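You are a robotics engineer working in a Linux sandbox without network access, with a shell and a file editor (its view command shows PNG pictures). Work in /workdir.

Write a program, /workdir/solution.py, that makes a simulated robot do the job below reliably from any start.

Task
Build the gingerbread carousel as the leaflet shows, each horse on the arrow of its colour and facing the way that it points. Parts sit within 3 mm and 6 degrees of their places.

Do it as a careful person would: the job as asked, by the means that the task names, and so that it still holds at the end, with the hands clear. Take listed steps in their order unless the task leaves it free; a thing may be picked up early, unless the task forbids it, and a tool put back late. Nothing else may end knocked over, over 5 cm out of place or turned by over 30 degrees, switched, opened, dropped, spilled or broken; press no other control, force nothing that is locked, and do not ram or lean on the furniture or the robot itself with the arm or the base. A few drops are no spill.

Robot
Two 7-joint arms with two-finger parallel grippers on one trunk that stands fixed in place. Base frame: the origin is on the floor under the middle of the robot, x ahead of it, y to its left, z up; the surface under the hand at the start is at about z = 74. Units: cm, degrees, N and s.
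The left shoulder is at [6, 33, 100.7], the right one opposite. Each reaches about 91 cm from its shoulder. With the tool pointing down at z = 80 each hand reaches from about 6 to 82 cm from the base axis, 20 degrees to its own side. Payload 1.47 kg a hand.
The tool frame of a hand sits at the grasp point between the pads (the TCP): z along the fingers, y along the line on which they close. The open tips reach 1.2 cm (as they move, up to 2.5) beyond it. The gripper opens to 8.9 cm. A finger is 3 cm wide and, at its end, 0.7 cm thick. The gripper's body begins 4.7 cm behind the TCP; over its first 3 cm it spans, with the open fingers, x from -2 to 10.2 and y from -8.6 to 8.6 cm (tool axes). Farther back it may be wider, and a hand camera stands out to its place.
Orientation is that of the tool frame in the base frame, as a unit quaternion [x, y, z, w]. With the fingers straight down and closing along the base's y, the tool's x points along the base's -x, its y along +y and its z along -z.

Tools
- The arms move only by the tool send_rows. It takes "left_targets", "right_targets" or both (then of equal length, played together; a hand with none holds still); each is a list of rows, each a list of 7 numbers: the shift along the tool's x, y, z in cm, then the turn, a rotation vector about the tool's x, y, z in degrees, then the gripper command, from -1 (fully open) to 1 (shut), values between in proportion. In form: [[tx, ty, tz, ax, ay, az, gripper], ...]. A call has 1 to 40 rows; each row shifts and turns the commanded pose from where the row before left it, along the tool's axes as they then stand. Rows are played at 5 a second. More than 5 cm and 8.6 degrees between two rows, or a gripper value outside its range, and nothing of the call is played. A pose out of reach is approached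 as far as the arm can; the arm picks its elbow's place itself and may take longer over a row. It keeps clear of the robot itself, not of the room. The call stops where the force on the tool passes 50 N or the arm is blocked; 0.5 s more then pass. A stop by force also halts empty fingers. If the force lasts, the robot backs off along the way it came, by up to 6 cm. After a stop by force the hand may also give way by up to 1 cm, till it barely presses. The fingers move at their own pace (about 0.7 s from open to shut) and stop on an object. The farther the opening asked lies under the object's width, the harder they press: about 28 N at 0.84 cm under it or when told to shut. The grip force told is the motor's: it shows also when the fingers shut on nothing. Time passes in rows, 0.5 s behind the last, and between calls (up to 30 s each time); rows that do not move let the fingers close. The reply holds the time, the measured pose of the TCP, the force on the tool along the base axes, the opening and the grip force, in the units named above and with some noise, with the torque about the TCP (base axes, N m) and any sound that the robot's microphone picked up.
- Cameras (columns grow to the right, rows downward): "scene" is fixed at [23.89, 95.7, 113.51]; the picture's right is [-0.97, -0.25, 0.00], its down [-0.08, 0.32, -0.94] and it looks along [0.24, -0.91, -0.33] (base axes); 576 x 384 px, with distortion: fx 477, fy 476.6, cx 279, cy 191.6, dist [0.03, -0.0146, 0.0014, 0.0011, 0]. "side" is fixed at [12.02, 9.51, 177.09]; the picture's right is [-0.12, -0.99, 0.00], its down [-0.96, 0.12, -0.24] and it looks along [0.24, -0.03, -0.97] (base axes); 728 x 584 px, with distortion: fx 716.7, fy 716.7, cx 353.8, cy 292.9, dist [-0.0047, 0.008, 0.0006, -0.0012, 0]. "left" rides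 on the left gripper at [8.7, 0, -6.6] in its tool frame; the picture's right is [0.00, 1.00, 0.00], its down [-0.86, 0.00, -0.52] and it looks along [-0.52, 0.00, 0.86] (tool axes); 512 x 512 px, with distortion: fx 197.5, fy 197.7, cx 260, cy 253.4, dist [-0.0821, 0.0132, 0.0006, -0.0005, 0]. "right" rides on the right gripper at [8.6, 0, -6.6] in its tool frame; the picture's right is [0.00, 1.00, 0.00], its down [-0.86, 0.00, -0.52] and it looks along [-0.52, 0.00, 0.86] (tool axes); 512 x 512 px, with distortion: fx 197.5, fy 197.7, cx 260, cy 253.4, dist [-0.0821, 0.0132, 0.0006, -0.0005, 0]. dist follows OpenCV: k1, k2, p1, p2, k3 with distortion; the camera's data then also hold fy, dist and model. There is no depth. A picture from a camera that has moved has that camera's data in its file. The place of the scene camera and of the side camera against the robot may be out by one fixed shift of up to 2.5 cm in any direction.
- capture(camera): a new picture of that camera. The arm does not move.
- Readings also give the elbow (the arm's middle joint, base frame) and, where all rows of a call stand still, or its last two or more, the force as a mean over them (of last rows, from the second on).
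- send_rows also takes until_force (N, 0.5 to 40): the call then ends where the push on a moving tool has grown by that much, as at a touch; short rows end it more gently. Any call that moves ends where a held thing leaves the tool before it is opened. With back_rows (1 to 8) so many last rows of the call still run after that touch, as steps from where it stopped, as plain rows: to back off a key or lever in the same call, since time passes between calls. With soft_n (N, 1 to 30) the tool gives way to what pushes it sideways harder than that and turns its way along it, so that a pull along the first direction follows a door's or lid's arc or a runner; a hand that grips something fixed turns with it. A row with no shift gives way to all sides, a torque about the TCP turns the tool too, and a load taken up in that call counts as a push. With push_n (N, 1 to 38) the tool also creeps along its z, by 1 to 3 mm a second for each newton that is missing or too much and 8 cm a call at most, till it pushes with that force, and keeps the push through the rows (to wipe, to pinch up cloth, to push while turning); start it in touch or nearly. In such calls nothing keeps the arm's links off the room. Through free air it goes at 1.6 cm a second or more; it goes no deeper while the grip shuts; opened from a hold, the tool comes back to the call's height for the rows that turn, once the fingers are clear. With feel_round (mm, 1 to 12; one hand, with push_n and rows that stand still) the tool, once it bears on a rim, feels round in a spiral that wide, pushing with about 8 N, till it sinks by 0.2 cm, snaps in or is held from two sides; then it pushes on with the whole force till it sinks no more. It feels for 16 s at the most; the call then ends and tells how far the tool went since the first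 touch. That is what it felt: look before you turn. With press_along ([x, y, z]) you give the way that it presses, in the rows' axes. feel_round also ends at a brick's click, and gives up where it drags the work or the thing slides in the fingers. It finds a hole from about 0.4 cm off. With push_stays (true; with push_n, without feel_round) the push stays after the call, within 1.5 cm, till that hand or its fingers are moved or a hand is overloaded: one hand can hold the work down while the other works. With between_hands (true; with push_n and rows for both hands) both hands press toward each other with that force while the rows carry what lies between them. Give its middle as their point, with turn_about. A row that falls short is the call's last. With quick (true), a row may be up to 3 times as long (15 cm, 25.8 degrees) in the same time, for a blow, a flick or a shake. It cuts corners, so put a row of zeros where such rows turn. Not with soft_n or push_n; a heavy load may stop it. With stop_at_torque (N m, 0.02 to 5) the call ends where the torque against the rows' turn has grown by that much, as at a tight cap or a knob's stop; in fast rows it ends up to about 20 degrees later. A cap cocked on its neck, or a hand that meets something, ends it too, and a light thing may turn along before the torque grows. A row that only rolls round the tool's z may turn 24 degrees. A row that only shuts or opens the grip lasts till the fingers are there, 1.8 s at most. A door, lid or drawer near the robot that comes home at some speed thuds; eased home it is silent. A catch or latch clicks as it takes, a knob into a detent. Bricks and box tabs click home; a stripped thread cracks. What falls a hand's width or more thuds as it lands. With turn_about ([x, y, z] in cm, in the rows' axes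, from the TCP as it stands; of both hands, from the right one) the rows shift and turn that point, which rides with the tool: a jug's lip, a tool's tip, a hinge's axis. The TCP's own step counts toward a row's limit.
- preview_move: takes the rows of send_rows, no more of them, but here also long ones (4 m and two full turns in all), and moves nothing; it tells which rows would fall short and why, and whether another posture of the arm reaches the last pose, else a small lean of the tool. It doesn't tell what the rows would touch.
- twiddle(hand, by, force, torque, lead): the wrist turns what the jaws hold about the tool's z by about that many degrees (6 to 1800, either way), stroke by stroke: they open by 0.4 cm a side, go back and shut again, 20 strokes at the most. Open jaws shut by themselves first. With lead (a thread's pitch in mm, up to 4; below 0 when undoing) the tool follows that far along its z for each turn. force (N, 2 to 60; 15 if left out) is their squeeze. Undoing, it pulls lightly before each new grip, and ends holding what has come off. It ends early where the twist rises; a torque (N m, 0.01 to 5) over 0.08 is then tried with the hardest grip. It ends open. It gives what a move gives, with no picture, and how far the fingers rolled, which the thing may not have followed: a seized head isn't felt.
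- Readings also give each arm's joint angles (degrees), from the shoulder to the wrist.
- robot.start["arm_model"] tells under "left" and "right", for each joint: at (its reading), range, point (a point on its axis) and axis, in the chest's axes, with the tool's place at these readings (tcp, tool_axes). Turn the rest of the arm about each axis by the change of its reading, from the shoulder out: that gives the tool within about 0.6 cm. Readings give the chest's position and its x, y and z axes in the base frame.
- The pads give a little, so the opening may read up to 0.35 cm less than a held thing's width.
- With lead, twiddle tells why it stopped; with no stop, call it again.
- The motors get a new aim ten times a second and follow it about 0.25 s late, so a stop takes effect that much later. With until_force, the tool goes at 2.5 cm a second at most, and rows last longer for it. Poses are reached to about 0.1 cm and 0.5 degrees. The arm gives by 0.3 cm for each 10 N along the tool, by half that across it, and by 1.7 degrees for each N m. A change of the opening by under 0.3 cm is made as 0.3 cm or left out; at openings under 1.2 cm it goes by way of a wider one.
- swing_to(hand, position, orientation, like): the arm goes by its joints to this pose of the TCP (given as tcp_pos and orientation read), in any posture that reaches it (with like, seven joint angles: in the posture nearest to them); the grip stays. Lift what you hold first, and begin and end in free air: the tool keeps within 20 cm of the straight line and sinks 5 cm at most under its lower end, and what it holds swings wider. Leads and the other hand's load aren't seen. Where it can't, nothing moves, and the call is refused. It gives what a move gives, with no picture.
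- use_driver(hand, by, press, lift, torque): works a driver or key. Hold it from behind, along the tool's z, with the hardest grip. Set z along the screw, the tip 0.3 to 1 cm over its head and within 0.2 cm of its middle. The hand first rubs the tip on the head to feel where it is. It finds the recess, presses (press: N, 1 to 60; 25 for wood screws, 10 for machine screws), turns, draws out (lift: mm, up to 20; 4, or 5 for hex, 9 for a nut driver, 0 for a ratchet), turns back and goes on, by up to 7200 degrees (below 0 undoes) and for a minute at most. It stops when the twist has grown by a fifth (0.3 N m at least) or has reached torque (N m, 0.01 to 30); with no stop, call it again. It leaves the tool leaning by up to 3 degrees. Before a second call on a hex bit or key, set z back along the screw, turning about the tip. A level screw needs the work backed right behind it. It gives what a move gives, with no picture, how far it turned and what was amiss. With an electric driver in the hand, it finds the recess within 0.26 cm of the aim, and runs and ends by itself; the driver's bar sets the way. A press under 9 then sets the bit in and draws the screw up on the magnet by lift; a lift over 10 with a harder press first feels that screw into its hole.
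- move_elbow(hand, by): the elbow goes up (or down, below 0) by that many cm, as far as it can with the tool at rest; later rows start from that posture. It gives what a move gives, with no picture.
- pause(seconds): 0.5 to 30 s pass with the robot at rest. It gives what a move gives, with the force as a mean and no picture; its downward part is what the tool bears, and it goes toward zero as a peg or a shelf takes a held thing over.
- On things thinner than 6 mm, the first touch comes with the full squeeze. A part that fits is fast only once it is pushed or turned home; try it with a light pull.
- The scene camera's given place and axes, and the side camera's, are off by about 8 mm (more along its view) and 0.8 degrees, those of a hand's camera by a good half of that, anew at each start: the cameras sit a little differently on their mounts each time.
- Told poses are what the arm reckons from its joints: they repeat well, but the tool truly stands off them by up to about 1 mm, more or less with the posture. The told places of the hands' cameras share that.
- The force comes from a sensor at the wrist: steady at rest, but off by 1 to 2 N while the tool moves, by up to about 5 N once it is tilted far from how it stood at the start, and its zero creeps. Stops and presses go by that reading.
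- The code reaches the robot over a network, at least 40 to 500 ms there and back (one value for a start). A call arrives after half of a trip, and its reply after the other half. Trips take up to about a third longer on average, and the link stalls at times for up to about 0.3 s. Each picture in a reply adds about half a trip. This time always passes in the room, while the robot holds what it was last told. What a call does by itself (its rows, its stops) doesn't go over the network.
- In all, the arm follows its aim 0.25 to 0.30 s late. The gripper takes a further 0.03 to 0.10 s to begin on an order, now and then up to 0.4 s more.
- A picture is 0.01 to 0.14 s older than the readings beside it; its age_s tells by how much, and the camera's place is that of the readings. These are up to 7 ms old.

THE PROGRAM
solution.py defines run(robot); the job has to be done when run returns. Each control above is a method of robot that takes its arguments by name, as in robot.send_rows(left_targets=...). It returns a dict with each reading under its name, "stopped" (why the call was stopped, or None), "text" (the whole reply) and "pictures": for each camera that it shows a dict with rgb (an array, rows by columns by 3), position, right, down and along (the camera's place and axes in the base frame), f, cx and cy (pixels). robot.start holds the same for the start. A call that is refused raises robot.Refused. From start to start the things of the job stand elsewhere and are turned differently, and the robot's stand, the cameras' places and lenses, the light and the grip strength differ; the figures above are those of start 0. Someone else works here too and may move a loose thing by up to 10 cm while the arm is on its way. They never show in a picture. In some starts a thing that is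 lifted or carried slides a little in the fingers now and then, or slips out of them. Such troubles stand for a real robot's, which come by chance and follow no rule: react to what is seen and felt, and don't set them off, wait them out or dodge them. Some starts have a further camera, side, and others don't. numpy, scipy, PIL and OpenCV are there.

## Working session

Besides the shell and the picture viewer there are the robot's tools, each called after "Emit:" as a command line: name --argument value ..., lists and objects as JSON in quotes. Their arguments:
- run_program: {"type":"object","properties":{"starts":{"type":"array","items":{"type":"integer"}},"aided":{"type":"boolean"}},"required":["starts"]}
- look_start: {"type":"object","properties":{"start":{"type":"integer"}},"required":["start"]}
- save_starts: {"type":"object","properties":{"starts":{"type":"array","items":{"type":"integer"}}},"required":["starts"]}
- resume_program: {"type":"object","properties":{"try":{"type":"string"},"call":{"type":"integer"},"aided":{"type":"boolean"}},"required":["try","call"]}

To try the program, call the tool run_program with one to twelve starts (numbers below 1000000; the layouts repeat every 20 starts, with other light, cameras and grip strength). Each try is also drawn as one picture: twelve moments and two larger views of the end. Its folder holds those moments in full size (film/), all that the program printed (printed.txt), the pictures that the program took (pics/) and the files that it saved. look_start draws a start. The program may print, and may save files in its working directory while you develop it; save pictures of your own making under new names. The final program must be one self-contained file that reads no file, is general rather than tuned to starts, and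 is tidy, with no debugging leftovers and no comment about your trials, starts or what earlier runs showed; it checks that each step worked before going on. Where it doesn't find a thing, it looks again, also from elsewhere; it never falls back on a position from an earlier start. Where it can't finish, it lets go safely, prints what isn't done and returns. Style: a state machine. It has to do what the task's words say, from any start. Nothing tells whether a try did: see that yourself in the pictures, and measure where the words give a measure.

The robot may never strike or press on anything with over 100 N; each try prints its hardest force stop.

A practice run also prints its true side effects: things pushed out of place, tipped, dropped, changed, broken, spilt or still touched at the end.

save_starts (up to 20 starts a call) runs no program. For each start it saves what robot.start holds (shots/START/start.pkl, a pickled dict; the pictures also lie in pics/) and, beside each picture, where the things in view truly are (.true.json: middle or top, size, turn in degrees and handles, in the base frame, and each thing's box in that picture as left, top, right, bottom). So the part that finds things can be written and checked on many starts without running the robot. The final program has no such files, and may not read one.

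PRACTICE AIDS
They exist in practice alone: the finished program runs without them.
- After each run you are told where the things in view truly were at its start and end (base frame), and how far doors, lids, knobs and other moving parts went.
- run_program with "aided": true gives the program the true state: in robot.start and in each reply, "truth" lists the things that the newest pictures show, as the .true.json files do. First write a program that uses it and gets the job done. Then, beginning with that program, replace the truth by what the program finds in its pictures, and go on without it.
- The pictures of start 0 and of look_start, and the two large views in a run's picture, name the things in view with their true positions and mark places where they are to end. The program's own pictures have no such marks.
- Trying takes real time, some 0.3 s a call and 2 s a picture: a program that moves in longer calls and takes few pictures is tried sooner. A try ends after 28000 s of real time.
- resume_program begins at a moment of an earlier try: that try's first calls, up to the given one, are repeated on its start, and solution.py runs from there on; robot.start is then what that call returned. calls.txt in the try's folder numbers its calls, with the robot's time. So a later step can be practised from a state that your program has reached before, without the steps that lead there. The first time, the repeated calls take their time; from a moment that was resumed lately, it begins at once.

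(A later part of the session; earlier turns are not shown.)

Emit:
run_program --starts '[100,101,102,103,104,105,106,107]' --aided true

```text
start 100: the program ran to its end; ended at 1288 s after 580 calls; force stops 0; side effects: none; picture: runs/044_start100/film.png
truly, at the start (base frame, cm): gingerbread base middle [48.2, 13.0, 76.9], turned -90.0 degrees; pink gingerbread horse middle [51.2, -20.2, 79.0], turned 180.0 degrees; blue gingerbread horse middle [51.2, -4.6, 79.0], turned 0.0 degrees; green gingerbread horse middle [51.2, -25.4, 79.0], turned 0.0 degrees; yellow gingerbread horse middle [51.2, -9.8, 79.0], turned 180.0 degrees; purple gingerbread horse middle [51.2, -15.0, 79.0], turned 0.0 degrees; wafer column middle [33.7, 29.5, 80.8], turned -90.0 degrees; candy stick middle [36.7, -8.6, 82.6], turned -90.0 degrees; gumdrop middle [31.5, 23.4, 76.5], turned -90.0 degrees; candy stick middle [36.7, -13.2, 82.6], turned -90.0 degrees; gumdrop middle [31.5, 18.2, 76.5], turned -90.0 degrees; candy stick middle [36.7, -17.8, 82.6], turned -90.0 degrees; gumdrop middle [31.5, 13.0, 76.5], turned -90.0 degrees; candy stick middle [36.7, -22.4, 82.6], turned -90.0 degrees; gumdrop middle [31.5, 7.8, 76.5], turned -90.0 degrees; candy stick middle [36.7, -27.0, 82.6], turned -90.0 degrees
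truly, at the end (base frame, cm): gingerbread base middle [48.2, 13.0, 76.9], turned -90.0 degrees; pink gingerbread horse middle [41.8, 13.0, 79.8], turned -90.0 degrees; blue gingerbread horse middle [46.2, 6.9, 79.8], turned -18.0 degrees; green gingerbread horse middle [53.4, 9.2, 79.8], turned 54.0 degrees; yellow gingerbread horse middle [53.4, 16.8, 79.8], turned 126.0 degrees; purple gingerbread horse middle [46.2, 19.1, 79.8], turned -162.0 degrees; wafer column middle [48.2, 13.0, 82.2], turned -121.0 degrees; candy stick middle [50.6, 20.4, 82.6], turned -32.0 degrees; gumdrop middle [50.7, 5.6, 88.3], turned -137.0 degrees; candy stick middle [41.9, 17.6, 82.6], turned -60.0 degrees; gumdrop middle [41.8, 17.5, 88.3], turned -14.0 degrees; candy stick middle [56.0, 13.0, 82.6], turned -45.0 degrees; gumdrop middle [56.0, 13.0, 88.3], turned 75.0 degrees; candy stick middle [41.9, 8.4, 82.6], turned -88.0 degrees; gumdrop middle [50.7, 20.4, 88.3], turned -32.0 degrees; candy stick middle [50.6, 5.6, 82.6], turned -60.0 degrees
The pink horse has left the fingers.
The stick has left the fingers.
The roof has left the fingers.
The cone has left the fingers.
The star has left the fingers.
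Stopped: the star lies where it cannot be picked up
Not done: star
real 2526 s

start 101: the program ran to its end; ended at 2162 s after 891 calls; force stops 0; side effects: none; picture: runs/044_start101/film.png
truly, at the start (base frame, cm): gingerbread base middle [48.6, 1.4, 76.9], turned -90.0 degrees; pink gingerbread horse middle [51.8, -31.8, 79.0], turned -180.0 degrees; blue gingerbread horse middle [51.7, -16.2, 79.0], turned 0.0 degrees; green gingerbread horse middle [51.8, -37.0, 79.0], turned 0.0 degrees; yellow gingerbread horse middle [51.7, -21.4, 79.0], turned -180.0 degrees; purple gingerbread horse middle [51.7, -26.6, 79.0], turned 0.0 degrees; wafer column middle [33.9, 17.8, 80.8], turned -90.0 degrees; candy stick middle [37.2, -20.3, 82.6], turned -90.0 degrees; gumdrop middle [31.8, 11.7, 76.5], turned -90.0 degrees; candy stick middle [37.2, -24.9, 82.6], turned -90.0 degrees; gumdrop middle [31.8, 6.5, 76.5], turned -90.0 degrees; candy stick middle [37.3, -29.5, 82.6], turned -90.0 degrees; gumdrop middle [31.9, 1.3, 76.5], turned -90.0 degrees; candy stick middle [37.3, -34.1, 82.6], turned -90.0 degrees; gumdrop middle [31.9, -3.9, 76.5], turned -90.0 degrees; candy stick middle [37.3, -38.7, 82.6], turned -90.0 degrees
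truly, at the end (base frame, cm): gingerbread base middle [48.6, 1.4, 76.9], turned -90.0 degrees; pink gingerbread horse middle [42.2, 1.4, 79.8], turned -90.0 degrees; blue gingerbread horse middle [46.7, -4.7, 79.8], turned -17.0 degrees; green gingerbread horse middle [53.8, -2.4, 79.8], turned 55.0 degrees; yellow gingerbread horse middle [53.7, 5.2, 79.8], turned 127.0 degrees; purple gingerbread horse middle [46.6, 7.5, 79.8], turned -162.0 degrees; wafer column middle [48.6, 1.4, 82.2], turned -100.0 degrees; candy stick middle [50.9, 8.9, 82.6], turned -90.0 degrees; gumdrop middle [51.1, -6.0, 88.3], turned -120.0 degrees; candy stick middle [42.2, 5.9, 82.6], turned -90.0 degrees; gumdrop middle [50.9, 8.8, 88.3], turned -12.0 degrees; candy stick middle [56.4, 1.5, 82.6], turned -104.0 degrees; gumdrop middle [56.4, 1.4, 88.3], turned 60.0 degrees; candy stick middle [42.3, -3.2, 82.6], turned 0.0 degrees; gumdrop middle [42.2, 5.9, 88.3], turned -48.0 degrees; candy stick middle [51.0, -6.0, 82.6], turned -45.0 degrees
The green horse has left the fingers.
The column has left the fingers.
The roof has left the fingers.
The gumdrop has left the fingers.
The star has left the fingers.
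Stopped: the star could not be taken to its seat
Not done: star
real 4152 s

start 102: the program ran to its end; ended at 3069 s after 888 calls; force stops 2, the hardest at 81 N; side effects: none; picture: runs/044_start102/film.png
truly, at the start (base frame, cm): gingerbread base middle [48.6, 12.7, 76.9], turned -90.0 degrees; pink gingerbread horse middle [51.8, -20.5, 79.0], turned -180.0 degrees; blue gingerbread horse middle [51.7, -4.9, 79.0], turned 0.0 degrees; green gingerbread horse middle [51.8, -25.7, 79.0], turned 0.0 degrees; yellow gingerbread horse middle [51.7, -10.1, 79.0], turned -180.0 degrees; purple gingerbread horse middle [51.8, -15.3, 79.0], turned 0.0 degrees; wafer column middle [34.1, 29.1, 80.8], turned -90.0 degrees; candy stick middle [37.2, -9.0, 82.6], turned -90.0 degrees; gumdrop middle [31.9, 23.0, 76.5], turned -90.0 degrees; candy stick middle [37.2, -13.6, 82.6], turned -90.0 degrees; gumdrop middle [31.9, 17.8, 76.5], turned -90.0 degrees; candy stick middle [37.3, -18.2, 82.6], turned -90.0 degrees; gumdrop middle [31.9, 12.6, 76.5], turned -90.0 degrees; candy stick middle [37.3, -22.8, 82.6], turned -90.0 degrees; gumdrop middle [32.0, 7.4, 76.5], turned -90.0 degrees; candy stick middle [37.3, -27.4, 82.6], turned -90.0 degrees
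truly, at the end (base frame, cm): gingerbread base middle [48.6, 12.7, 76.9], turned -90.0 degrees; pink gingerbread horse middle [42.2, 12.7, 79.8], turned -90.0 degrees; blue gingerbread horse middle [46.7, 6.5, 79.8], turned -18.0 degrees; green gingerbread horse middle [48.1, -18.9, 77.1], turned 69.0 degrees; yellow gingerbread horse middle [53.8, 16.4, 79.8], turned 127.0 degrees; purple gingerbread horse middle [46.6, 18.7, 79.8], turned -162.0 degrees; wafer column middle [48.7, 12.7, 82.2], turned -105.0 degrees; candy stick middle [36.8, -8.6, 82.6], turned -90.0 degrees; gumdrop middle [31.9, 23.0, 76.5], turned -90.0 degrees; candy stick middle [42.3, 17.2, 82.6], turned -61.0 degrees; gumdrop middle [31.9, 17.8, 76.5], turned -90.0 degrees; candy stick middle [36.9, -18.6, 82.6], turned -90.0 degrees; gumdrop middle [31.9, 12.6, 76.5], turned -90.0 degrees; candy stick middle [41.6, -12.6, 77.8], turned -45.0 degrees; gumdrop middle [32.0, 7.4, 76.5], turned -90.0 degrees; candy stick middle [51.0, 20.1, 82.6], turned -60.0 degrees
The green horse has left the fingers.
The green horse has left the fingers.
The green horse has left the fingers.
Stopped: the green horse could not be taken to its seat
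The stick has left the fingers.
Stopped: the stick could not be taken to its seat
Not done: stick, stick, stick, roof, gumdrop, gumdrop, gumdrop, gumdrop, gumdrop, cone, star
real 5697 s

start 103: the program ran to its end; ended at 1599 s after 654 calls; force stops 0; side effects: none; picture: runs/044_start103/film.png
truly, at the start (base frame, cm): gingerbread base middle [43.3, 17.2, 76.9], turned -91.0 degrees; pink gingerbread horse middle [45.9, -16.0, 79.0], turned 179.0 degrees; blue gingerbread horse middle [46.1, -0.4, 79.0], turned -1.0 degrees; green gingerbread horse middle [45.8, -21.2, 79.0], turned -1.0 degrees; yellow gingerbread horse middle [46.0, -5.6, 79.0], turned 179.0 degrees; purple gingerbread horse middle [46.0, -10.8, 79.0], turned -1.0 degrees; wafer column middle [29.0, 33.9, 80.8], turned -91.0 degrees; candy stick middle [31.5, -4.3, 82.6], turned -91.0 degrees; gumdrop middle [26.7, 27.8, 76.5], turned -91.0 degrees; candy stick middle [31.5, -8.9, 82.6], turned -91.0 degrees; gumdrop middle [26.7, 22.6, 76.5], turned -91.0 degrees; candy stick middle [31.4, -13.5, 82.6], turned -91.0 degrees; gumdrop middle [26.6, 17.4, 76.5], turned -91.0 degrees; candy stick middle [31.4, -18.1, 82.6], turned -91.0 degrees; gumdrop middle [26.5, 12.2, 76.5], turned -91.0 degrees; candy stick middle [31.3, -22.7, 82.6], turned -91.0 degrees
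truly, at the end (base frame, cm): gingerbread base middle [43.3, 17.2, 76.9], turned -91.0 degrees; pink gingerbread horse middle [36.9, 17.3, 79.8], turned -91.0 degrees; blue gingerbread horse middle [41.2, 11.1, 79.8], turned -18.0 degrees; green gingerbread horse middle [48.4, 13.4, 79.8], turned 53.0 degrees; yellow gingerbread horse middle [48.5, 20.9, 79.8], turned 126.0 degrees; purple gingerbread horse middle [41.4, 23.3, 79.8], turned -162.0 degrees; wafer column middle [43.3, 17.2, 82.2], turned -105.0 degrees; candy stick middle [45.8, 24.6, 82.6], turned -46.0 degrees; gumdrop middle [45.7, 9.7, 88.3], turned -138.0 degrees; candy stick middle [37.0, 21.9, 82.6], turned -46.0 degrees; gumdrop middle [37.0, 22.0, 88.3], turned 1.0 degrees; candy stick middle [51.1, 17.1, 82.6], turned 176.0 degrees; gumdrop middle [51.1, 17.1, 88.3], turned 74.0 degrees; candy stick middle [36.9, 12.7, 82.6], turned -76.0 degrees; gumdrop middle [45.8, 24.6, 88.3], turned -34.0 degrees; candy stick middle [45.6, 9.8, 82.6], turned -61.0 degrees
The purple horse has left the fingers.
The stick has left the fingers.
The roof has left the fingers.
The cone has left the fingers.
The star has left the fingers.
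Stopped: the star lies where it cannot be picked up
Not done: star
real 2981 s

start 104: the program ran to its end; ended at 1912 s after 781 calls; force stops 0; side effects: none; picture: runs/044_start104/film.png
truly, at the start (base frame, cm): gingerbread base middle [53.7, 2.9, 76.9], turned -90.0 degrees; pink gingerbread horse middle [56.9, -30.3, 79.0], turned -180.0 degrees; blue gingerbread horse middle [56.8, -14.7, 79.0], turned 0.0 degrees; green gingerbread horse middle [56.9, -35.5, 79.0], turned 0.0 degrees; yellow gingerbread horse middle [56.8, -19.9, 79.0], turned -180.0 degrees; purple gingerbread horse middle [56.8, -25.1, 79.0], turned 0.0 degrees; wafer column middle [39.1, 19.3, 80.8], turned -90.0 degrees; candy stick middle [42.3, -18.8, 82.6], turned -90.0 degrees; gumdrop middle [37.0, 13.2, 76.5], turned -90.0 degrees; candy stick middle [42.3, -23.4, 82.6], turned -90.0 degrees; gumdrop middle [37.0, 8.0, 76.5], turned -90.0 degrees; candy stick middle [42.4, -28.0, 82.6], turned -90.0 degrees; gumdrop middle [37.0, 2.8, 76.5], turned -90.0 degrees; candy stick middle [42.4, -32.6, 82.6], turned -90.0 degrees; gumdrop middle [37.0, -2.4, 76.5], turned -90.0 degrees; candy stick middle [42.4, -37.2, 82.6], turned -90.0 degrees
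truly, at the end (base frame, cm): gingerbread base middle [53.7, 2.9, 76.9], turned -90.0 degrees; pink gingerbread horse middle [45.9, -10.9, 75.8], turned -31.0 degrees; blue gingerbread horse middle [51.7, -3.2, 79.8], turned -17.0 degrees; green gingerbread horse middle [58.9, -0.8, 79.8], turned 54.0 degrees; yellow gingerbread horse middle [58.8, 6.6, 79.8], turned 127.0 degrees; purple gingerbread horse middle [51.7, 9.0, 79.8], turned -162.0 degrees; wafer column middle [53.7, 2.8, 82.2], turned -89.0 degrees; candy stick middle [56.1, 10.3, 82.6], turned -59.0 degrees; gumdrop middle [56.1, -4.5, 88.3], turned -121.0 degrees; candy stick middle [47.3, 7.4, 82.6], turned -91.0 degrees; gumdrop middle [56.1, 10.2, 88.3], turned -12.0 degrees; candy stick middle [61.5, 2.9, 82.6], turned -103.0 degrees; gumdrop middle [61.5, 2.9, 88.3], turned 60.0 degrees; candy stick middle [47.4, -1.8, 82.6], turned -105.0 degrees; gumdrop middle [47.2, 7.5, 88.3], turned -51.0 degrees; candy stick middle [56.2, -4.6, 82.6], turned -59.0 degrees
The pink horse has left the fingers.
Stopped: the pink horse lies where it cannot be picked up
The stick has left the fingers.
The roof has left the fingers.
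The cone has left the fingers.
The star has left the fingers.
Stopped: the star would not go into its seat
Not done: star
real 3535 s

start 105: the program ran to its end; ended at 568 s after 266 calls; force stops 0; side effects: none; picture: runs/044_start105/film.png
truly, at the start (base frame, cm): gingerbread base middle [48.5, 10.4, 76.9], turned -91.0 degrees; pink gingerbread horse middle [51.2, -22.8, 79.0], turned 179.0 degrees; blue gingerbread horse middle [51.3, -7.2, 79.0], turned -1.0 degrees; green gingerbread horse middle [51.1, -28.0, 79.0], turned -1.0 degrees; yellow gingerbread horse middle [51.2, -12.4, 79.0], turned 179.0 degrees; purple gingerbread horse middle [51.2, -17.6, 79.0], turned -1.0 degrees; wafer column middle [34.1, 27.0, 80.8], turned -91.0 degrees; candy stick middle [36.8, -11.1, 82.6], turned -91.0 degrees; gumdrop middle [31.8, 21.0, 76.5], turned -91.0 degrees; candy stick middle [36.7, -15.7, 82.6], turned -91.0 degrees; gumdrop middle [31.8, 15.8, 76.5], turned -91.0 degrees; candy stick middle [36.7, -20.3, 82.6], turned -91.0 degrees; gumdrop middle [31.8, 10.6, 76.5], turned -91.0 degrees; candy stick middle [36.6, -24.9, 82.6], turned -91.0 degrees; gumdrop middle [31.7, 5.4, 76.5], turned -91.0 degrees; candy stick middle [36.6, -29.5, 82.6], turned -91.0 degrees
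truly, at the end (base frame, cm): gingerbread base middle [48.5, 10.4, 76.9], turned -91.0 degrees; pink gingerbread horse middle [42.0, 10.5, 79.8], turned -91.0 degrees; blue gingerbread horse middle [46.4, 4.4, 79.8], turned -18.0 degrees; green gingerbread horse middle [53.6, 6.6, 79.8], turned 53.0 degrees; yellow gingerbread horse middle [53.7, 14.1, 79.8], turned 126.0 degrees; purple gingerbread horse middle [49.9, 11.2, 78.8], turned 119.0 degrees; wafer column middle [34.9, 26.8, 80.8], turned -93.0 degrees; candy stick middle [36.8, -11.1, 82.6], turned -91.0 degrees; gumdrop middle [31.8, 21.0, 76.5], turned -91.0 degrees; candy stick middle [36.7, -15.7, 82.6], turned -91.0 degrees; gumdrop middle [31.8, 15.8, 76.5], turned -91.0 degrees; candy stick middle [36.7, -20.3, 82.6], turned -91.0 degrees; gumdrop middle [31.8, 10.6, 76.5], turned -91.0 degrees; candy stick middle [36.6, -24.9, 82.6], turned -91.0 degrees; gumdrop middle [31.7, 5.4, 76.5], turned -91.0 degrees; candy stick middle [36.6, -29.5, 82.6], turned -91.0 degrees
The purple horse has left the fingers.
Stopped: the purple horse was not found
Stopped: the column would not go into its seat
Not done: column, stick, stick, stick, stick, stick, roof, gumdrop, gumdrop, gumdrop, gumdrop, gumdrop, cone, star
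real 1157 s

start 106: the program ran to its end; ended at 884 s after 366 calls; force stops 0; side effects: none; picture: runs/044_start106/film.png
truly, at the start (base frame, cm): gingerbread base middle [48.5, 7.9, 76.9], turned -90.0 degrees; pink gingerbread horse middle [51.5, -25.3, 79.0], turned -180.0 degrees; blue gingerbread horse middle [51.5, -9.7, 79.0], turned 0.0 degrees; green gingerbread horse middle [51.5, -30.5, 79.0], turned 0.0 degrees; yellow gingerbread horse middle [51.5, -14.9, 79.0], turned -180.0 degrees; purple gingerbread horse middle [51.5, -20.1, 79.0], turned 0.0 degrees; wafer column middle [34.0, 24.4, 80.8], turned -90.0 degrees; candy stick middle [37.0, -13.7, 82.6], turned -90.0 degrees; gumdrop middle [31.8, 18.3, 76.5], turned -90.0 degrees; candy stick middle [37.0, -18.3, 82.6], turned -90.0 degrees; gumdrop middle [31.8, 13.1, 76.5], turned -90.0 degrees; candy stick middle [37.0, -22.9, 82.6], turned -90.0 degrees; gumdrop middle [31.8, 7.9, 76.5], turned -90.0 degrees; candy stick middle [37.0, -27.5, 82.6], turned -90.0 degrees; gumdrop middle [31.8, 2.7, 76.5], turned -90.0 degrees; candy stick middle [37.0, -32.1, 82.6], turned -90.0 degrees
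truly, at the end (base frame, cm): gingerbread base middle [48.5, 7.9, 76.9], turned -90.0 degrees; pink gingerbread horse middle [42.1, 7.9, 79.8], turned -90.0 degrees; blue gingerbread horse middle [46.6, 1.8, 79.8], turned -18.0 degrees; green gingerbread horse middle [53.7, 4.2, 79.8], turned 54.0 degrees; yellow gingerbread horse middle [53.6, 11.7, 79.8], turned 126.0 degrees; purple gingerbread horse middle [46.5, 14.0, 79.8], turned -162.0 degrees; wafer column middle [48.5, 7.9, 82.2], turned -104.0 degrees; candy stick middle [50.9, 15.4, 82.6], turned -45.0 degrees; gumdrop middle [31.8, 18.3, 76.5], turned -90.0 degrees; candy stick middle [42.5, 12.3, 82.6], turned -90.0 degrees; gumdrop middle [31.8, 13.1, 76.5], turned -90.0 degrees; candy stick middle [56.3, 7.9, 82.6], turned -90.0 degrees; gumdrop middle [31.8, 7.9, 76.5], turned -90.0 degrees; candy stick middle [42.2, 3.3, 82.6], turned -90.0 degrees; gumdrop middle [31.8, 2.7, 76.5], turned -90.0 degrees; candy stick middle [50.9, 0.5, 82.6], turned -67.0 degrees
The blue horse has left the fingers.
The stick has left the fingers.
The roof has left the fingers.
Stopped: the roof lies where it cannot be picked up
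Not done: roof, gumdrop, gumdrop, gumdrop, gumdrop, gumdrop, cone, star
real 1662 s

start 107: the program ran to its end; ended at 1839 s after 832 calls; force stops 0; side effects: none; picture: runs/044_start107/film.png
truly, at the start (base frame, cm): gingerbread base middle [48.1, 4.8, 76.9], turned -89.0 degrees; pink gingerbread horse middle [51.7, -28.4, 79.0], turned -179.0 degrees; blue gingerbread horse middle [51.4, -12.8, 79.0], turned 1.0 degrees; green gingerbread horse middle [51.8, -33.6, 79.0], turned 1.0 degrees; yellow gingerbread horse middle [51.5, -18.0, 79.0], turned -179.0 degrees; purple gingerbread horse middle [51.6, -23.2, 79.0], turned 1.0 degrees; wafer column middle [33.4, 21.0, 80.8], turned -89.0 degrees; candy stick middle [37.0, -17.0, 82.6], turned -89.0 degrees; gumdrop middle [31.3, 14.9, 76.5], turned -89.0 degrees; candy stick middle [37.1, -21.6, 82.6], turned -89.0 degrees; gumdrop middle [31.4, 9.7, 76.5], turned -89.0 degrees; candy stick middle [37.2, -26.2, 82.6], turned -89.0 degrees; gumdrop middle [31.5, 4.5, 76.5], turned -89.0 degrees; candy stick middle [37.2, -30.8, 82.6], turned -89.0 degrees; gumdrop middle [31.5, -0.7, 76.5], turned -89.0 degrees; candy stick middle [37.3, -35.4, 82.6], turned -89.0 degrees
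truly, at the end (base frame, cm): gingerbread base middle [47.8, 11.7, 76.9], turned -90.0 degrees; pink gingerbread horse middle [41.4, 11.7, 79.8], turned -90.0 degrees; blue gingerbread horse middle [45.8, 5.6, 79.8], turned -17.0 degrees; green gingerbread horse middle [53.0, 7.9, 79.8], turned 54.0 degrees; yellow gingerbread horse middle [53.0, 15.4, 79.8], turned 126.0 degrees; purple gingerbread horse middle [45.9, 17.8, 79.8], turned -162.0 degrees; wafer column middle [47.8, 11.7, 82.2], turned -88.0 degrees; candy stick middle [50.2, 19.1, 82.6], turned -45.0 degrees; gumdrop middle [50.1, 4.2, 88.3], turned 144.0 degrees; candy stick middle [41.4, 16.2, 82.6], turned -42.0 degrees; gumdrop middle [41.3, 16.1, 88.3], turned 68.0 degrees; candy stick middle [55.5, 11.6, 82.6], turned -56.0 degrees; gumdrop middle [55.4, 11.5, 88.3], turned -74.0 degrees; candy stick middle [41.5, 7.1, 82.6], turned -78.0 degrees; gumdrop middle [38.1, 24.3, 76.5], turned 2.0 degrees; candy stick middle [50.2, 4.3, 82.6], turned -48.0 degrees
The blue horse has left the fingers.
The stick has left the fingers.
The roof has left the fingers.
The gumdrop has left the fingers.
The star has left the fingers.
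Stopped: the star lies where it cannot be picked up
Not done: star
real 3642 s
```

```bash
cd /workdir; ls; cat rc.sh sm.sh tr.sh; wc -l src/*.py
```

```text
a.py
a.txt
b.py
b.txt
ba0.py
ba1.py
cal0.pkl
cal1.pkl
cal8.pkl
dev.py
devrun.py
devx.py
e1.py
e2.py
e3.py
e4.py
e5.py
e6.py
e7.py
e8.py
e9.py
ed.py
ends.py
extra.py
extra_last.py
final_candidate_1.py
hook_drop.py
lib.py
mk.sh
off.py
others.pkl
pics
rc.sh
runs
shape.py
shots
sm.sh
solution.py
src
src_v10
src_v11
src_v12
src_v13
src_v14
src_v6
src_v7
src_v8
src_v9
start0
sticks.pkl
t.py
t2.py
t3.py
tr.sh
util.py
v
x1.py
xlib.py
# sh rc.sh RUN : recovery events
grep -E "DROPPED|MISHAP|heard|Error|^== (lost|search|inspect|plan_righting|pick_up|set_down|back_out|approach .* -> choose|take .* -> choose|check .* -> search|choose .* lean [1-9])" runs/$1/trace.txt | sed -e 's/  */ /g; s/ cpu [0-9.]*//; s/ \[(.*//; s/^== //; s/\(\.[0-9]\)[0-9]*/\1/g; s/ horse//' | grep -v "^lost" | cut -c1-${2:-120}
# sh sm.sh RUN : unusual events of a run
python - "$1" <<'P'
import re,sys
L=open(f'/workdir/runs/{sys.argv[1]}/trace.txt').read().split('\n')
usual={'find_base':'calibrate_cameras','calibrate_cameras':'choose','choose':'approach','approach':'take','take':'carry','carry':'line_up','line_up':'enter','enter':'sink','sink':'release','release':'check','check':'choose'}
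g0=None;last=[]
for i,l in enumerate(L):
    if l.startswith('=='):
        a=l.split()[1]; b=l.split('-> ')[1].split()[0]
        m=re.search(r'grasp \[(.*?)\] tilt ([\d.]+)',l); odd=usual.get(a)!=b or (a=='choose' and 'lean 0' not in l)
        if m:
            g=[float(x) for x in m[1].split()]+[float(m[2])]
            if a!='take' and g0 and (max(abs(x-y) for x,y in zip(g[:3],g0))>.25 or abs(g[3]-g0[3])>2.5): odd=True
            g0=g
        if odd: print(re.sub(' +',' ',l)[:135])
        if a=='check' and re.search('roof|cone|star',l): print('   ',re.sub(' +',' ',L[i-1])[:140])
    elif 'MISHAP' in l or 'heard' in l or ('stopped' in l and not re.search(r'\[(enter|sink)',l)) or 'Error' in l or 'DROPPED' in l: print(re.sub(' +',' ',l)[:190])
P
# sh tr.sh RUN FROM TO [width]
awk -v a=${2:-0} -v b=${3:-99999} '/^#/{n=substr($1,2)+0} n>=a&&n<=b' runs/$1/trace.txt | sed -e 's/send_rows //; s/  */ /g; s/until_force/uf/; s/\[\([a-z_]*\) [a-z ]*\]/\1/; s/stopped in row \([0-9]*\) ([a-z ]*): the force on the tool changed.\{0,16\}/STOP\1 /' | cut -c1-${4:-150}
  185 src/a_head.py
  105 src/b_models.py
  350 src/c_vision.py
  216 src/d_motion.py
  902 src/e_job.py
 1758 total
```

```bash
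cd /workdir; sh rc.sh 044_start102 170 | head -120
```

```text
#135 t329.1 [carry green] send_rows right 28 [53.4, 3.1, 90.7] e(-0.3 -5.7 -0.0) F[-0.6, 0.1, 0.3] o1.9 g0.1 ['heard: thud']
 DROPPED green 23 [ 4.7 -9.5 6.8]
search green -> inspect n 154
inspect green -> choose n 165 mid [55.4 0.0 75.9] axis [ 0.4 -0.9 0. ] y [-0. 0. 1.]
plan_righting green -> pick_up n 167 right pick [55.9 -1.0 78.2] y-76 p35 put [ 42.3 -18.7 79.8] y-30 p-55 -54.9
pick_up green -> search n 172 
search green -> inspect n 188
inspect green -> choose n 199 mid [55.4 0.0 75.9] axis [ 0.4 -0.9 0. ] y [0. 0. 1.]
plan_righting green -> pick_up n 201 right pick [55.9 -1.0 78.2] y-76 p35 put [ 42.3 -18.7 79.8] y-30 p-55 -54.9
pick_up green -> search n 206 
search green -> inspect n 222
inspect green -> choose n 233 mid [55.4 0.0 75.9] axis [ 0.4 -0.9 0. ] y [0. 0. 1.]
plan_righting green -> pick_up n 235 right pick [55.9 -1.0 78.2] y-76 p35 put [ 42.3 -18.7 79.8] y-30 p-55 -54.9
pick_up green -> search n 240 
search green -> inspect n 256
inspect green -> choose n 267 mid [55.4 0.0 75.9] axis [ 0.4 -0.9 0. ] y [0. 0. 1.]
plan_righting green -> pick_up n 269 right pick [56.0 -1.0 78.2 ] y-76 p35 put [ 42.3 -18.7 79.8] y-30 p-55 -54.9
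pick_up green -> search n 274 
search green -> inspect n 290
inspect green -> choose n 301 mid [55.4 0.0 75.9] axis [ 0.4 -0.9 0. ] y [0. 0. 1.]
plan_righting green -> pick_up n 303 right pick [55.9 -1.0 78.2] y-76 p35 put [ 42.3 -18.7 79.8] y-30 p-55 -54.9
pick_up green -> search n 322 
search green -> inspect n 338
inspect green -> choose n 349 mid [55.5 0.2 75.9] axis [ 0.4 -0.9 0. ] y [0. 0. 1.]
plan_righting green -> pick_up n 351 right pick [55.9 -0.8 78.2] y-78 p35 put [ 42.3 -18.7 79.8] y-30 p-55 -54.9
pick_up green -> lost n 366 
search green -> inspect n 384
inspect green -> choose n 395 mid [55.5 0.2 75.9] axis [ 0.4 -0.9 0. ] y [-0. 0. 1.]
plan_righting green -> pick_up n 397 right pick [55.9 -0.8 78.2] y-78 p35 put [ 42.3 -18.7 79.8] y-30 p-55 -54.9
pick_up green -> lost n 409 
search green -> inspect n 427
inspect green -> choose n 438 mid [55.5 0.4 75.9] axis [ 0.3 -0.9 0. ] y [-0. 0. 1.]
plan_righting green -> pick_up n 440 right pick [55.9 -0.7 78.2] y-80 p35 put [ 42.3 -18.7 79.8] y-30 p-55 -54.9
pick_up green -> set_down n 447 
set_down green -> choose n 456 mid [ 46.1 -18.0 78.5] axis [0. 0. 1.] y [-0.8 0.5 0. ]
approach green -> choose n 459 
search green -> inspect n 474
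inspect green -> choose n 486 mid [ 48.4 -19.0 77.3] axis [ 0.7 -0.4 0.4] y [-0.4 0.0 0.8]
 MISHAP the green could not be taken to its seat
search stick -> inspect n 557
inspect stick -> choose n 569 mid [ 37.2 -22.8 82.6] axis [-0. -0. 1.] y [-0.8 -0.5 -0. ]
#578 t1815.7 [carry stick] send_rows right 24 [39.8, -2.6, 96.3] e(-2.5 -19.9 0.0) F[-0.1, 0.0, 0.0] o1.9 g0.1 ['heard: thud']
 DROPPED stick 19 [ -8.9 -15.3 7.9]
search stick -> inspect n 588
inspect stick -> choose n 599 mid [ 37.1 -13.6 82.7] axis [ 0. -0. 1.] y [-0.7 -0.6 0. ]
search stick -> inspect n 631
inspect stick -> choose n 642 mid [41.7 2.8 78.0] axis [0.3 0.8 0.3] y [-0.0 -0.3 0.9]
plan_righting stick -> pick_up n 642 right pick [42.1 3.9 80.8] y69 p-35 put [ 42.8 -11.8 80.9] y30 p-35 None
pick_up stick -> set_down n 650 
set_down stick -> inspect n 658 mid [ 41.5 -12.4 78.0] axis [0.8 0.4 0.3] y [-0.3 -0.0 0.9 ]
inspect stick -> choose n 670 mid [ 41.5 -12.6 77.8] axis [-0.7 -0.4 0.3] y [-0.5 0.3 -0.7]
plan_righting stick -> pick_up n 670 right pick [ 39.9 -13.6 80.7] y32 p-35 put [ 33.4 -11.5 84.0] y30 p35 34.5
pick_up stick -> search n 676 
search stick -> inspect n 683
inspect stick -> choose n 694 mid [ 41.5 -12.7 77.8] axis [-0.7 -0.4 0.3] y [ 0.5 -0.2 0.8]
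plan_righting stick -> pick_up n 694 right pick [ 39.9 -13.7 80.7] y32 p-35 put [ 33.4 -11.5 84.0] y30 p35 34.6
pick_up stick -> search n 700 
search stick -> inspect n 707
inspect stick -> choose n 718 mid [ 41.5 -12.6 77.8] axis [-0.7 -0.4 0.3] y [ 0.5 -0.2 0.8]
plan_righting stick -> pick_up n 718 right pick [ 39.9 -13.7 80.7] y32 p-35 put [ 33.4 -11.5 84.0] y30 p35 34.6
pick_up stick -> search n 724 
search stick -> inspect n 731
inspect stick -> choose n 742 mid [ 41.5 -12.6 77.8] axis [-0.7 -0.4 0.3] y [ 0.5 -0.2 0.8]
plan_righting stick -> pick_up n 742 right pick [ 39.8 -13.7 80.7] y32 p-35 put [ 33.4 -11.5 84.0] y30 p35 34.7
pick_up stick -> search n 748 
search stick -> inspect n 755
inspect stick -> choose n 766 mid [ 41.6 -12.6 77.8] axis [-0.7 -0.4 0.3] y [-0.5 0.3 -0.7]
plan_righting stick -> pick_up n 766 right pick [ 40.0 -13.6 80.6] y32 p-35 put [ 33.4 -11.5 84.0] y30 p35 34.6
pick_up stick -> search n 772 
search stick -> inspect n 779
inspect stick -> choose n 790 mid [ 41.5 -12.6 77.8] axis [-0.7 -0.4 0.3] y [ 0.5 -0.2 0.7]
plan_righting stick -> pick_up n 790 right pick [ 39.9 -13.6 80.7] y32 p-35 put [ 33.4 -11.5 84.0] y30 p35 34.6
pick_up stick -> search n 796 
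search stick -> inspect n 803
inspect stick -> choose n 814 mid [ 41.5 -12.6 77.8] axis [-0.7 -0.4 0.3] y [-0.5 0.2 -0.7]
plan_righting stick -> pick_up n 814 right pick [ 39.9 -13.6 80.7] y32 p-35 put [ 33.4 -11.5 84.0] y30 p35 34.8
pick_up stick -> search n 820 
search stick -> inspect n 827
inspect stick -> choose n 838 mid [ 41.5 -12.7 77.8] axis [-0.7 -0.4 0.3] y [ 0.5 -0.2 0.8 ]
plan_righting stick -> pick_up n 838 right pick [ 39.9 -13.7 80.7] y32 p-35 put [ 33.4 -11.5 84.0] y30 p35 34.7
pick_up stick -> search n 844 
search stick -> inspect n 851
inspect stick -> choose n 862 mid [ 41.6 -12.6 77.8] axis [-0.7 -0.5 0.3] y [-0.5 0.3 -0.7]
plan_righting stick -> pick_up n 862 right pick [ 40.0 -13.6 80.6] y32 p-35 put [ 33.4 -11.5 84.0] y30 p35 34.7
pick_up stick -> search n 868 
search stick -> inspect n 875
inspect stick -> choose n 886 mid [ 41.6 -12.6 77.8] axis [-0.7 -0.5 0.3] y [ 0.5 -0.3 0.7]
 MISHAP the stick could not be taken to its seat
```

```bash
cd /workdir; grep -n "stopped" runs/044_start102/trace.txt | grep -v -E "\[(enter|sink)" | sed 's/  */ /g' | cut -c1-260 | head -30; tail -8 runs/044_start102/printed.txt | cut -c1-300
```

```text
268:#170 t454.3 [pick_up green horse] send_rows right 8 {'until_force': 3} [56.02, -0.95, 78.87] e(-0.03 0.05 0.73) F[0.1, 1.5, 0.6] o6.53 g0.0 stopped in row 6 (right hand): the force on the tool changed by as much as 
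269:#171 t455.9 [pick_up green horse] send_rows right 5 {'until_force': 3} [56.05, -0.94, 78.85] e(-0.00 0.06 0.71) F[0.1, 0.8, 0.7] o6.53 g0.0 stopped in row 3 (right hand): the force on the tool changed by as much as 
310:#204 t576.1 [pick_up green horse] send_rows right 8 {'until_force': 3} [56.07, -0.99, 78.88] e(0.01 0.02 0.74) F[0.3, 1.3, 0.2] o6.53 g0.2 stopped in row 6 (right hand): the force on the tool changed by as much as 
311:#205 t577.7 [pick_up green horse] send_rows right 5 {'until_force': 3} [56.1, -0.99, 78.87] e(0.04 0.02 0.73) F[0.8, 1.7, 0.5] o6.53 g0.0 stopped in row 3 (right hand): the force on the tool changed by as much as 
352:#238 t687.2 [pick_up green horse] send_rows right 8 {'until_force': 3} [56.07, -0.95, 78.82] e(0.02 0.05 0.70) F[-0.1, 1.3, 0.6] o6.53 g0.0 stopped in row 6 (right hand): the force on the tool changed by as much as 
353:#239 t688.8 [pick_up green horse] send_rows right 5 {'until_force': 3} [56.1, -0.99, 78.87] e(0.05 0.01 0.75) F[0.6, 1.4, 1.1] o6.53 g0.1 stopped in row 3 (right hand): the force on the tool changed by as much as 
394:#272 t805.8 [pick_up green horse] send_rows right 8 {'until_force': 3} [56.0, -0.95, 78.8] e(-0.06 0.05 0.68) F[-0.1, 1.6, 0.6] o6.53 g0.0 stopped in row 6 (right hand): the force on the tool changed by as much as 
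395:#273 t807.5 [pick_up green horse] send_rows right 5 {'until_force': 3} [56.04, -0.93, 78.77] e(-0.02 0.07 0.65) F[0.7, 1.7, 0.7] o6.53 g0.1 stopped in row 3 (right hand): the force on the tool changed by as much as 
435:#306 t930.6 [pick_up green horse] send_rows right 8 {'until_force': 3} [56.05, -0.86, 78.67] e(-0.00 0.14 0.55) F[0.0, 0.5, 0.4] o6.53 g0.0 stopped in row 7 (right hand): the force on the tool changed by as much as 
436:#307 t932.3 [pick_up green horse] send_rows right 4 {'until_force': 3} [56.06, -0.88, 78.68] e(0.01 0.12 0.56) F[-0.1, 2.5, 1.1] o6.53 g0.0 stopped in row 3 (right hand): the force on the tool changed by as much as 
491:#354 t1072.2 [pick_up green horse] send_rows right 8 {'until_force': 3} [56.02, -0.8, 78.46] e(-0.02 0.04 0.31) F[0.2, 0.9, 0.5] o6.48 g0.1 stopped in row 8 (right hand): the force on the tool changed by as much as 
492:#355 t1073.8 [pick_up green horse] send_rows right 3 {'until_force': 3} [56.07, -0.76, 78.41] e(0.03 0.08 0.26) F[0.0, 0.8, 1.2] o6.53 g0.0 stopped in row 3 (right hand): the force on the tool changed by as much as 
608:#450 t1360.9 [set_down green horse] send_rows right 10 [43.96, -17.12, 86.82] e(1.57 1.53 4.06) F[-1.0, -0.9, 6.0] o5.2 g1.4 stopped in row 9 (right hand): the force on the tool passed its limit at 81 
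612:#452 t1364.1 [set_down green horse] send_rows right 10 [44.81, -16.54, 86.58] e(0.85 0.51 5.90) F[-1.1, -1.6, 2.0] o5.2 g1.7 stopped in row 5 (right hand): the force on the tool passed its limit at 68 
613:#453 t1367.9 [set_down green horse] send_rows right 40 {'until_force': 2.5} [44.72, -16.53, 85.57] e(0.76 0.52 5.89) F[-1.1, -1.0, 1.9] o5.2 g2.5 stopped in row 14 (right hand): the force on the tool changed by as much as 
614:#454 t1369.5 [set_down green horse] send_rows right 40 {'until_force': 2.5} [44.7, -16.61, 85.58] e(0.74 0.44 5.90) F[-1.3, -1.1, 2.3] o5.2 g2.3 stopped in row 3 (right hand): the force on the tool changed by as much as 
951:#674 t2152.8 [pick_up stick] send_rows right 18 {'until_force': 3} [40.12, -13.37, 83.68] e(0.11 0.25 3.11) F[1.4, 2.8, 2.2] o2.24 g0.0 stopped in row 3 (right hand): the force on the tool changed by as much as 
952:#675 t2154.5 [pick_up stick] send_rows right 17 {'until_force': 3} [40.14, -13.41, 83.65] e(0.13 0.21 3.08) F[1.3, 2.9, 2.1] o2.24 g0.1 stopped in row 3 (right hand): the force on the tool changed by as much as 
982:#698 t2254.7 [pick_up stick] send_rows right 18 {'until_force': 3} [40.11, -13.47, 83.67] e(0.14 0.19 3.07) F[1.2, 2.2, 3.6] o2.24 g0.1 stopped in row 4 (right hand): the force on the tool changed by as much as 
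983:#699 t2256.1 [pick_up stick] send_rows right 17 {'until_force': 3} [40.09, -13.6, 83.67] e(0.12 0.06 3.07) F[2.1, 2.7, 2.7] o2.24 g0.0 stopped in row 2 (right hand): the force on the tool changed by as much as 
1012:#722 t2357.7 [pick_up stick] send_rows right 18 {'until_force': 3} [40.12, -13.42, 83.7] e(0.16 0.23 3.10) F[1.0, 1.5, 5.3] o2.24 g0.0 stopped in row 3 (right hand): the force on the tool changed by as much as 
1013:#723 t2359.2 [pick_up stick] send_rows right 17 {'until_force': 3} [40.1, -13.47, 83.7] e(0.14 0.18 3.10) F[1.3, 1.9, 4.8] o2.24 g0.1 stopped in row 2 (right hand): the force on the tool changed by as much as 
1042:#746 t2459.6 [pick_up stick] send_rows right 18 {'until_force': 3} [40.19, -13.32, 83.67] e(0.23 0.33 3.07) F[1.1, 2.0, 2.5] o2.24 g0.1 stopped in row 4 (right hand): the force on the tool changed by as much as 
1043:#747 t2461.2 [pick_up stick] send_rows right 17 {'until_force': 3} [40.28, -13.34, 83.59] e(0.32 0.31 2.99) F[0.6, 2.2, 2.9] o2.24 g0.1 stopped in row 3 (right hand): the force on the tool changed by as much as 
1072:#770 t2561.9 [pick_up stick] send_rows right 18 {'until_force': 3} [40.17, -13.37, 83.67] e(0.11 0.22 3.11) F[1.5, 1.6, 3.1] o2.24 g0.1 stopped in row 4 (right hand): the force on the tool changed by as much as 
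1073:#771 t2563.5 [pick_up stick] send_rows right 17 {'until_force': 3} [40.14, -13.45, 83.61] e(0.08 0.14 3.05) F[1.5, 2.7, 3.2] o2.24 g0.1 stopped in row 2 (right hand): the force on the tool changed by as much as 
1102:#794 t2664.8 [pick_up stick] send_rows right 18 {'until_force': 3} [40.15, -13.43, 83.67] e(0.14 0.21 3.10) F[1.2, 2.8, 2.3] o2.24 g0.0 stopped in row 4 (right hand): the force on the tool changed by as much as 
1103:#795 t2666.2 [pick_up stick] send_rows right 17 {'until_force': 3} [40.1, -13.53, 83.64] e(0.09 0.11 3.07) F[1.4, 2.8, 3.5] o2.24 g0.0 stopped in row 2 (right hand): the force on the tool changed by as much as 
1132:#818 t2771.4 [pick_up stick] send_rows right 18 {'until_force': 3} [40.09, -13.48, 83.74] e(0.10 0.16 3.15) F[0.4, 2.4, 2.0] o2.24 g0.0 stopped in row 3 (right hand): the force on the tool changed by as much as 
1133:#819 t2772.9 [pick_up stick] send_rows right 17 {'until_force': 3} [40.12, -13.52, 83.74] e(0.13 0.12 3.15) F[1.0, 2.5, 3.1] o2.24 g0.1 stopped in row 2 (right hand): the force on the tool changed by as much as 
The green horse has left the fingers.
The green horse has left the fingers.
The green horse has left the fingers.
Stopped: the green horse could not be taken to its seat
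The stick has left the fingers.
Stopped: the stick could not be taken to its seat
Not done: stick, stick, stick, roof, gumdrop, gumdrop, gumdrop, gumdrop, gumdrop, cone, star
real 5697 s
```

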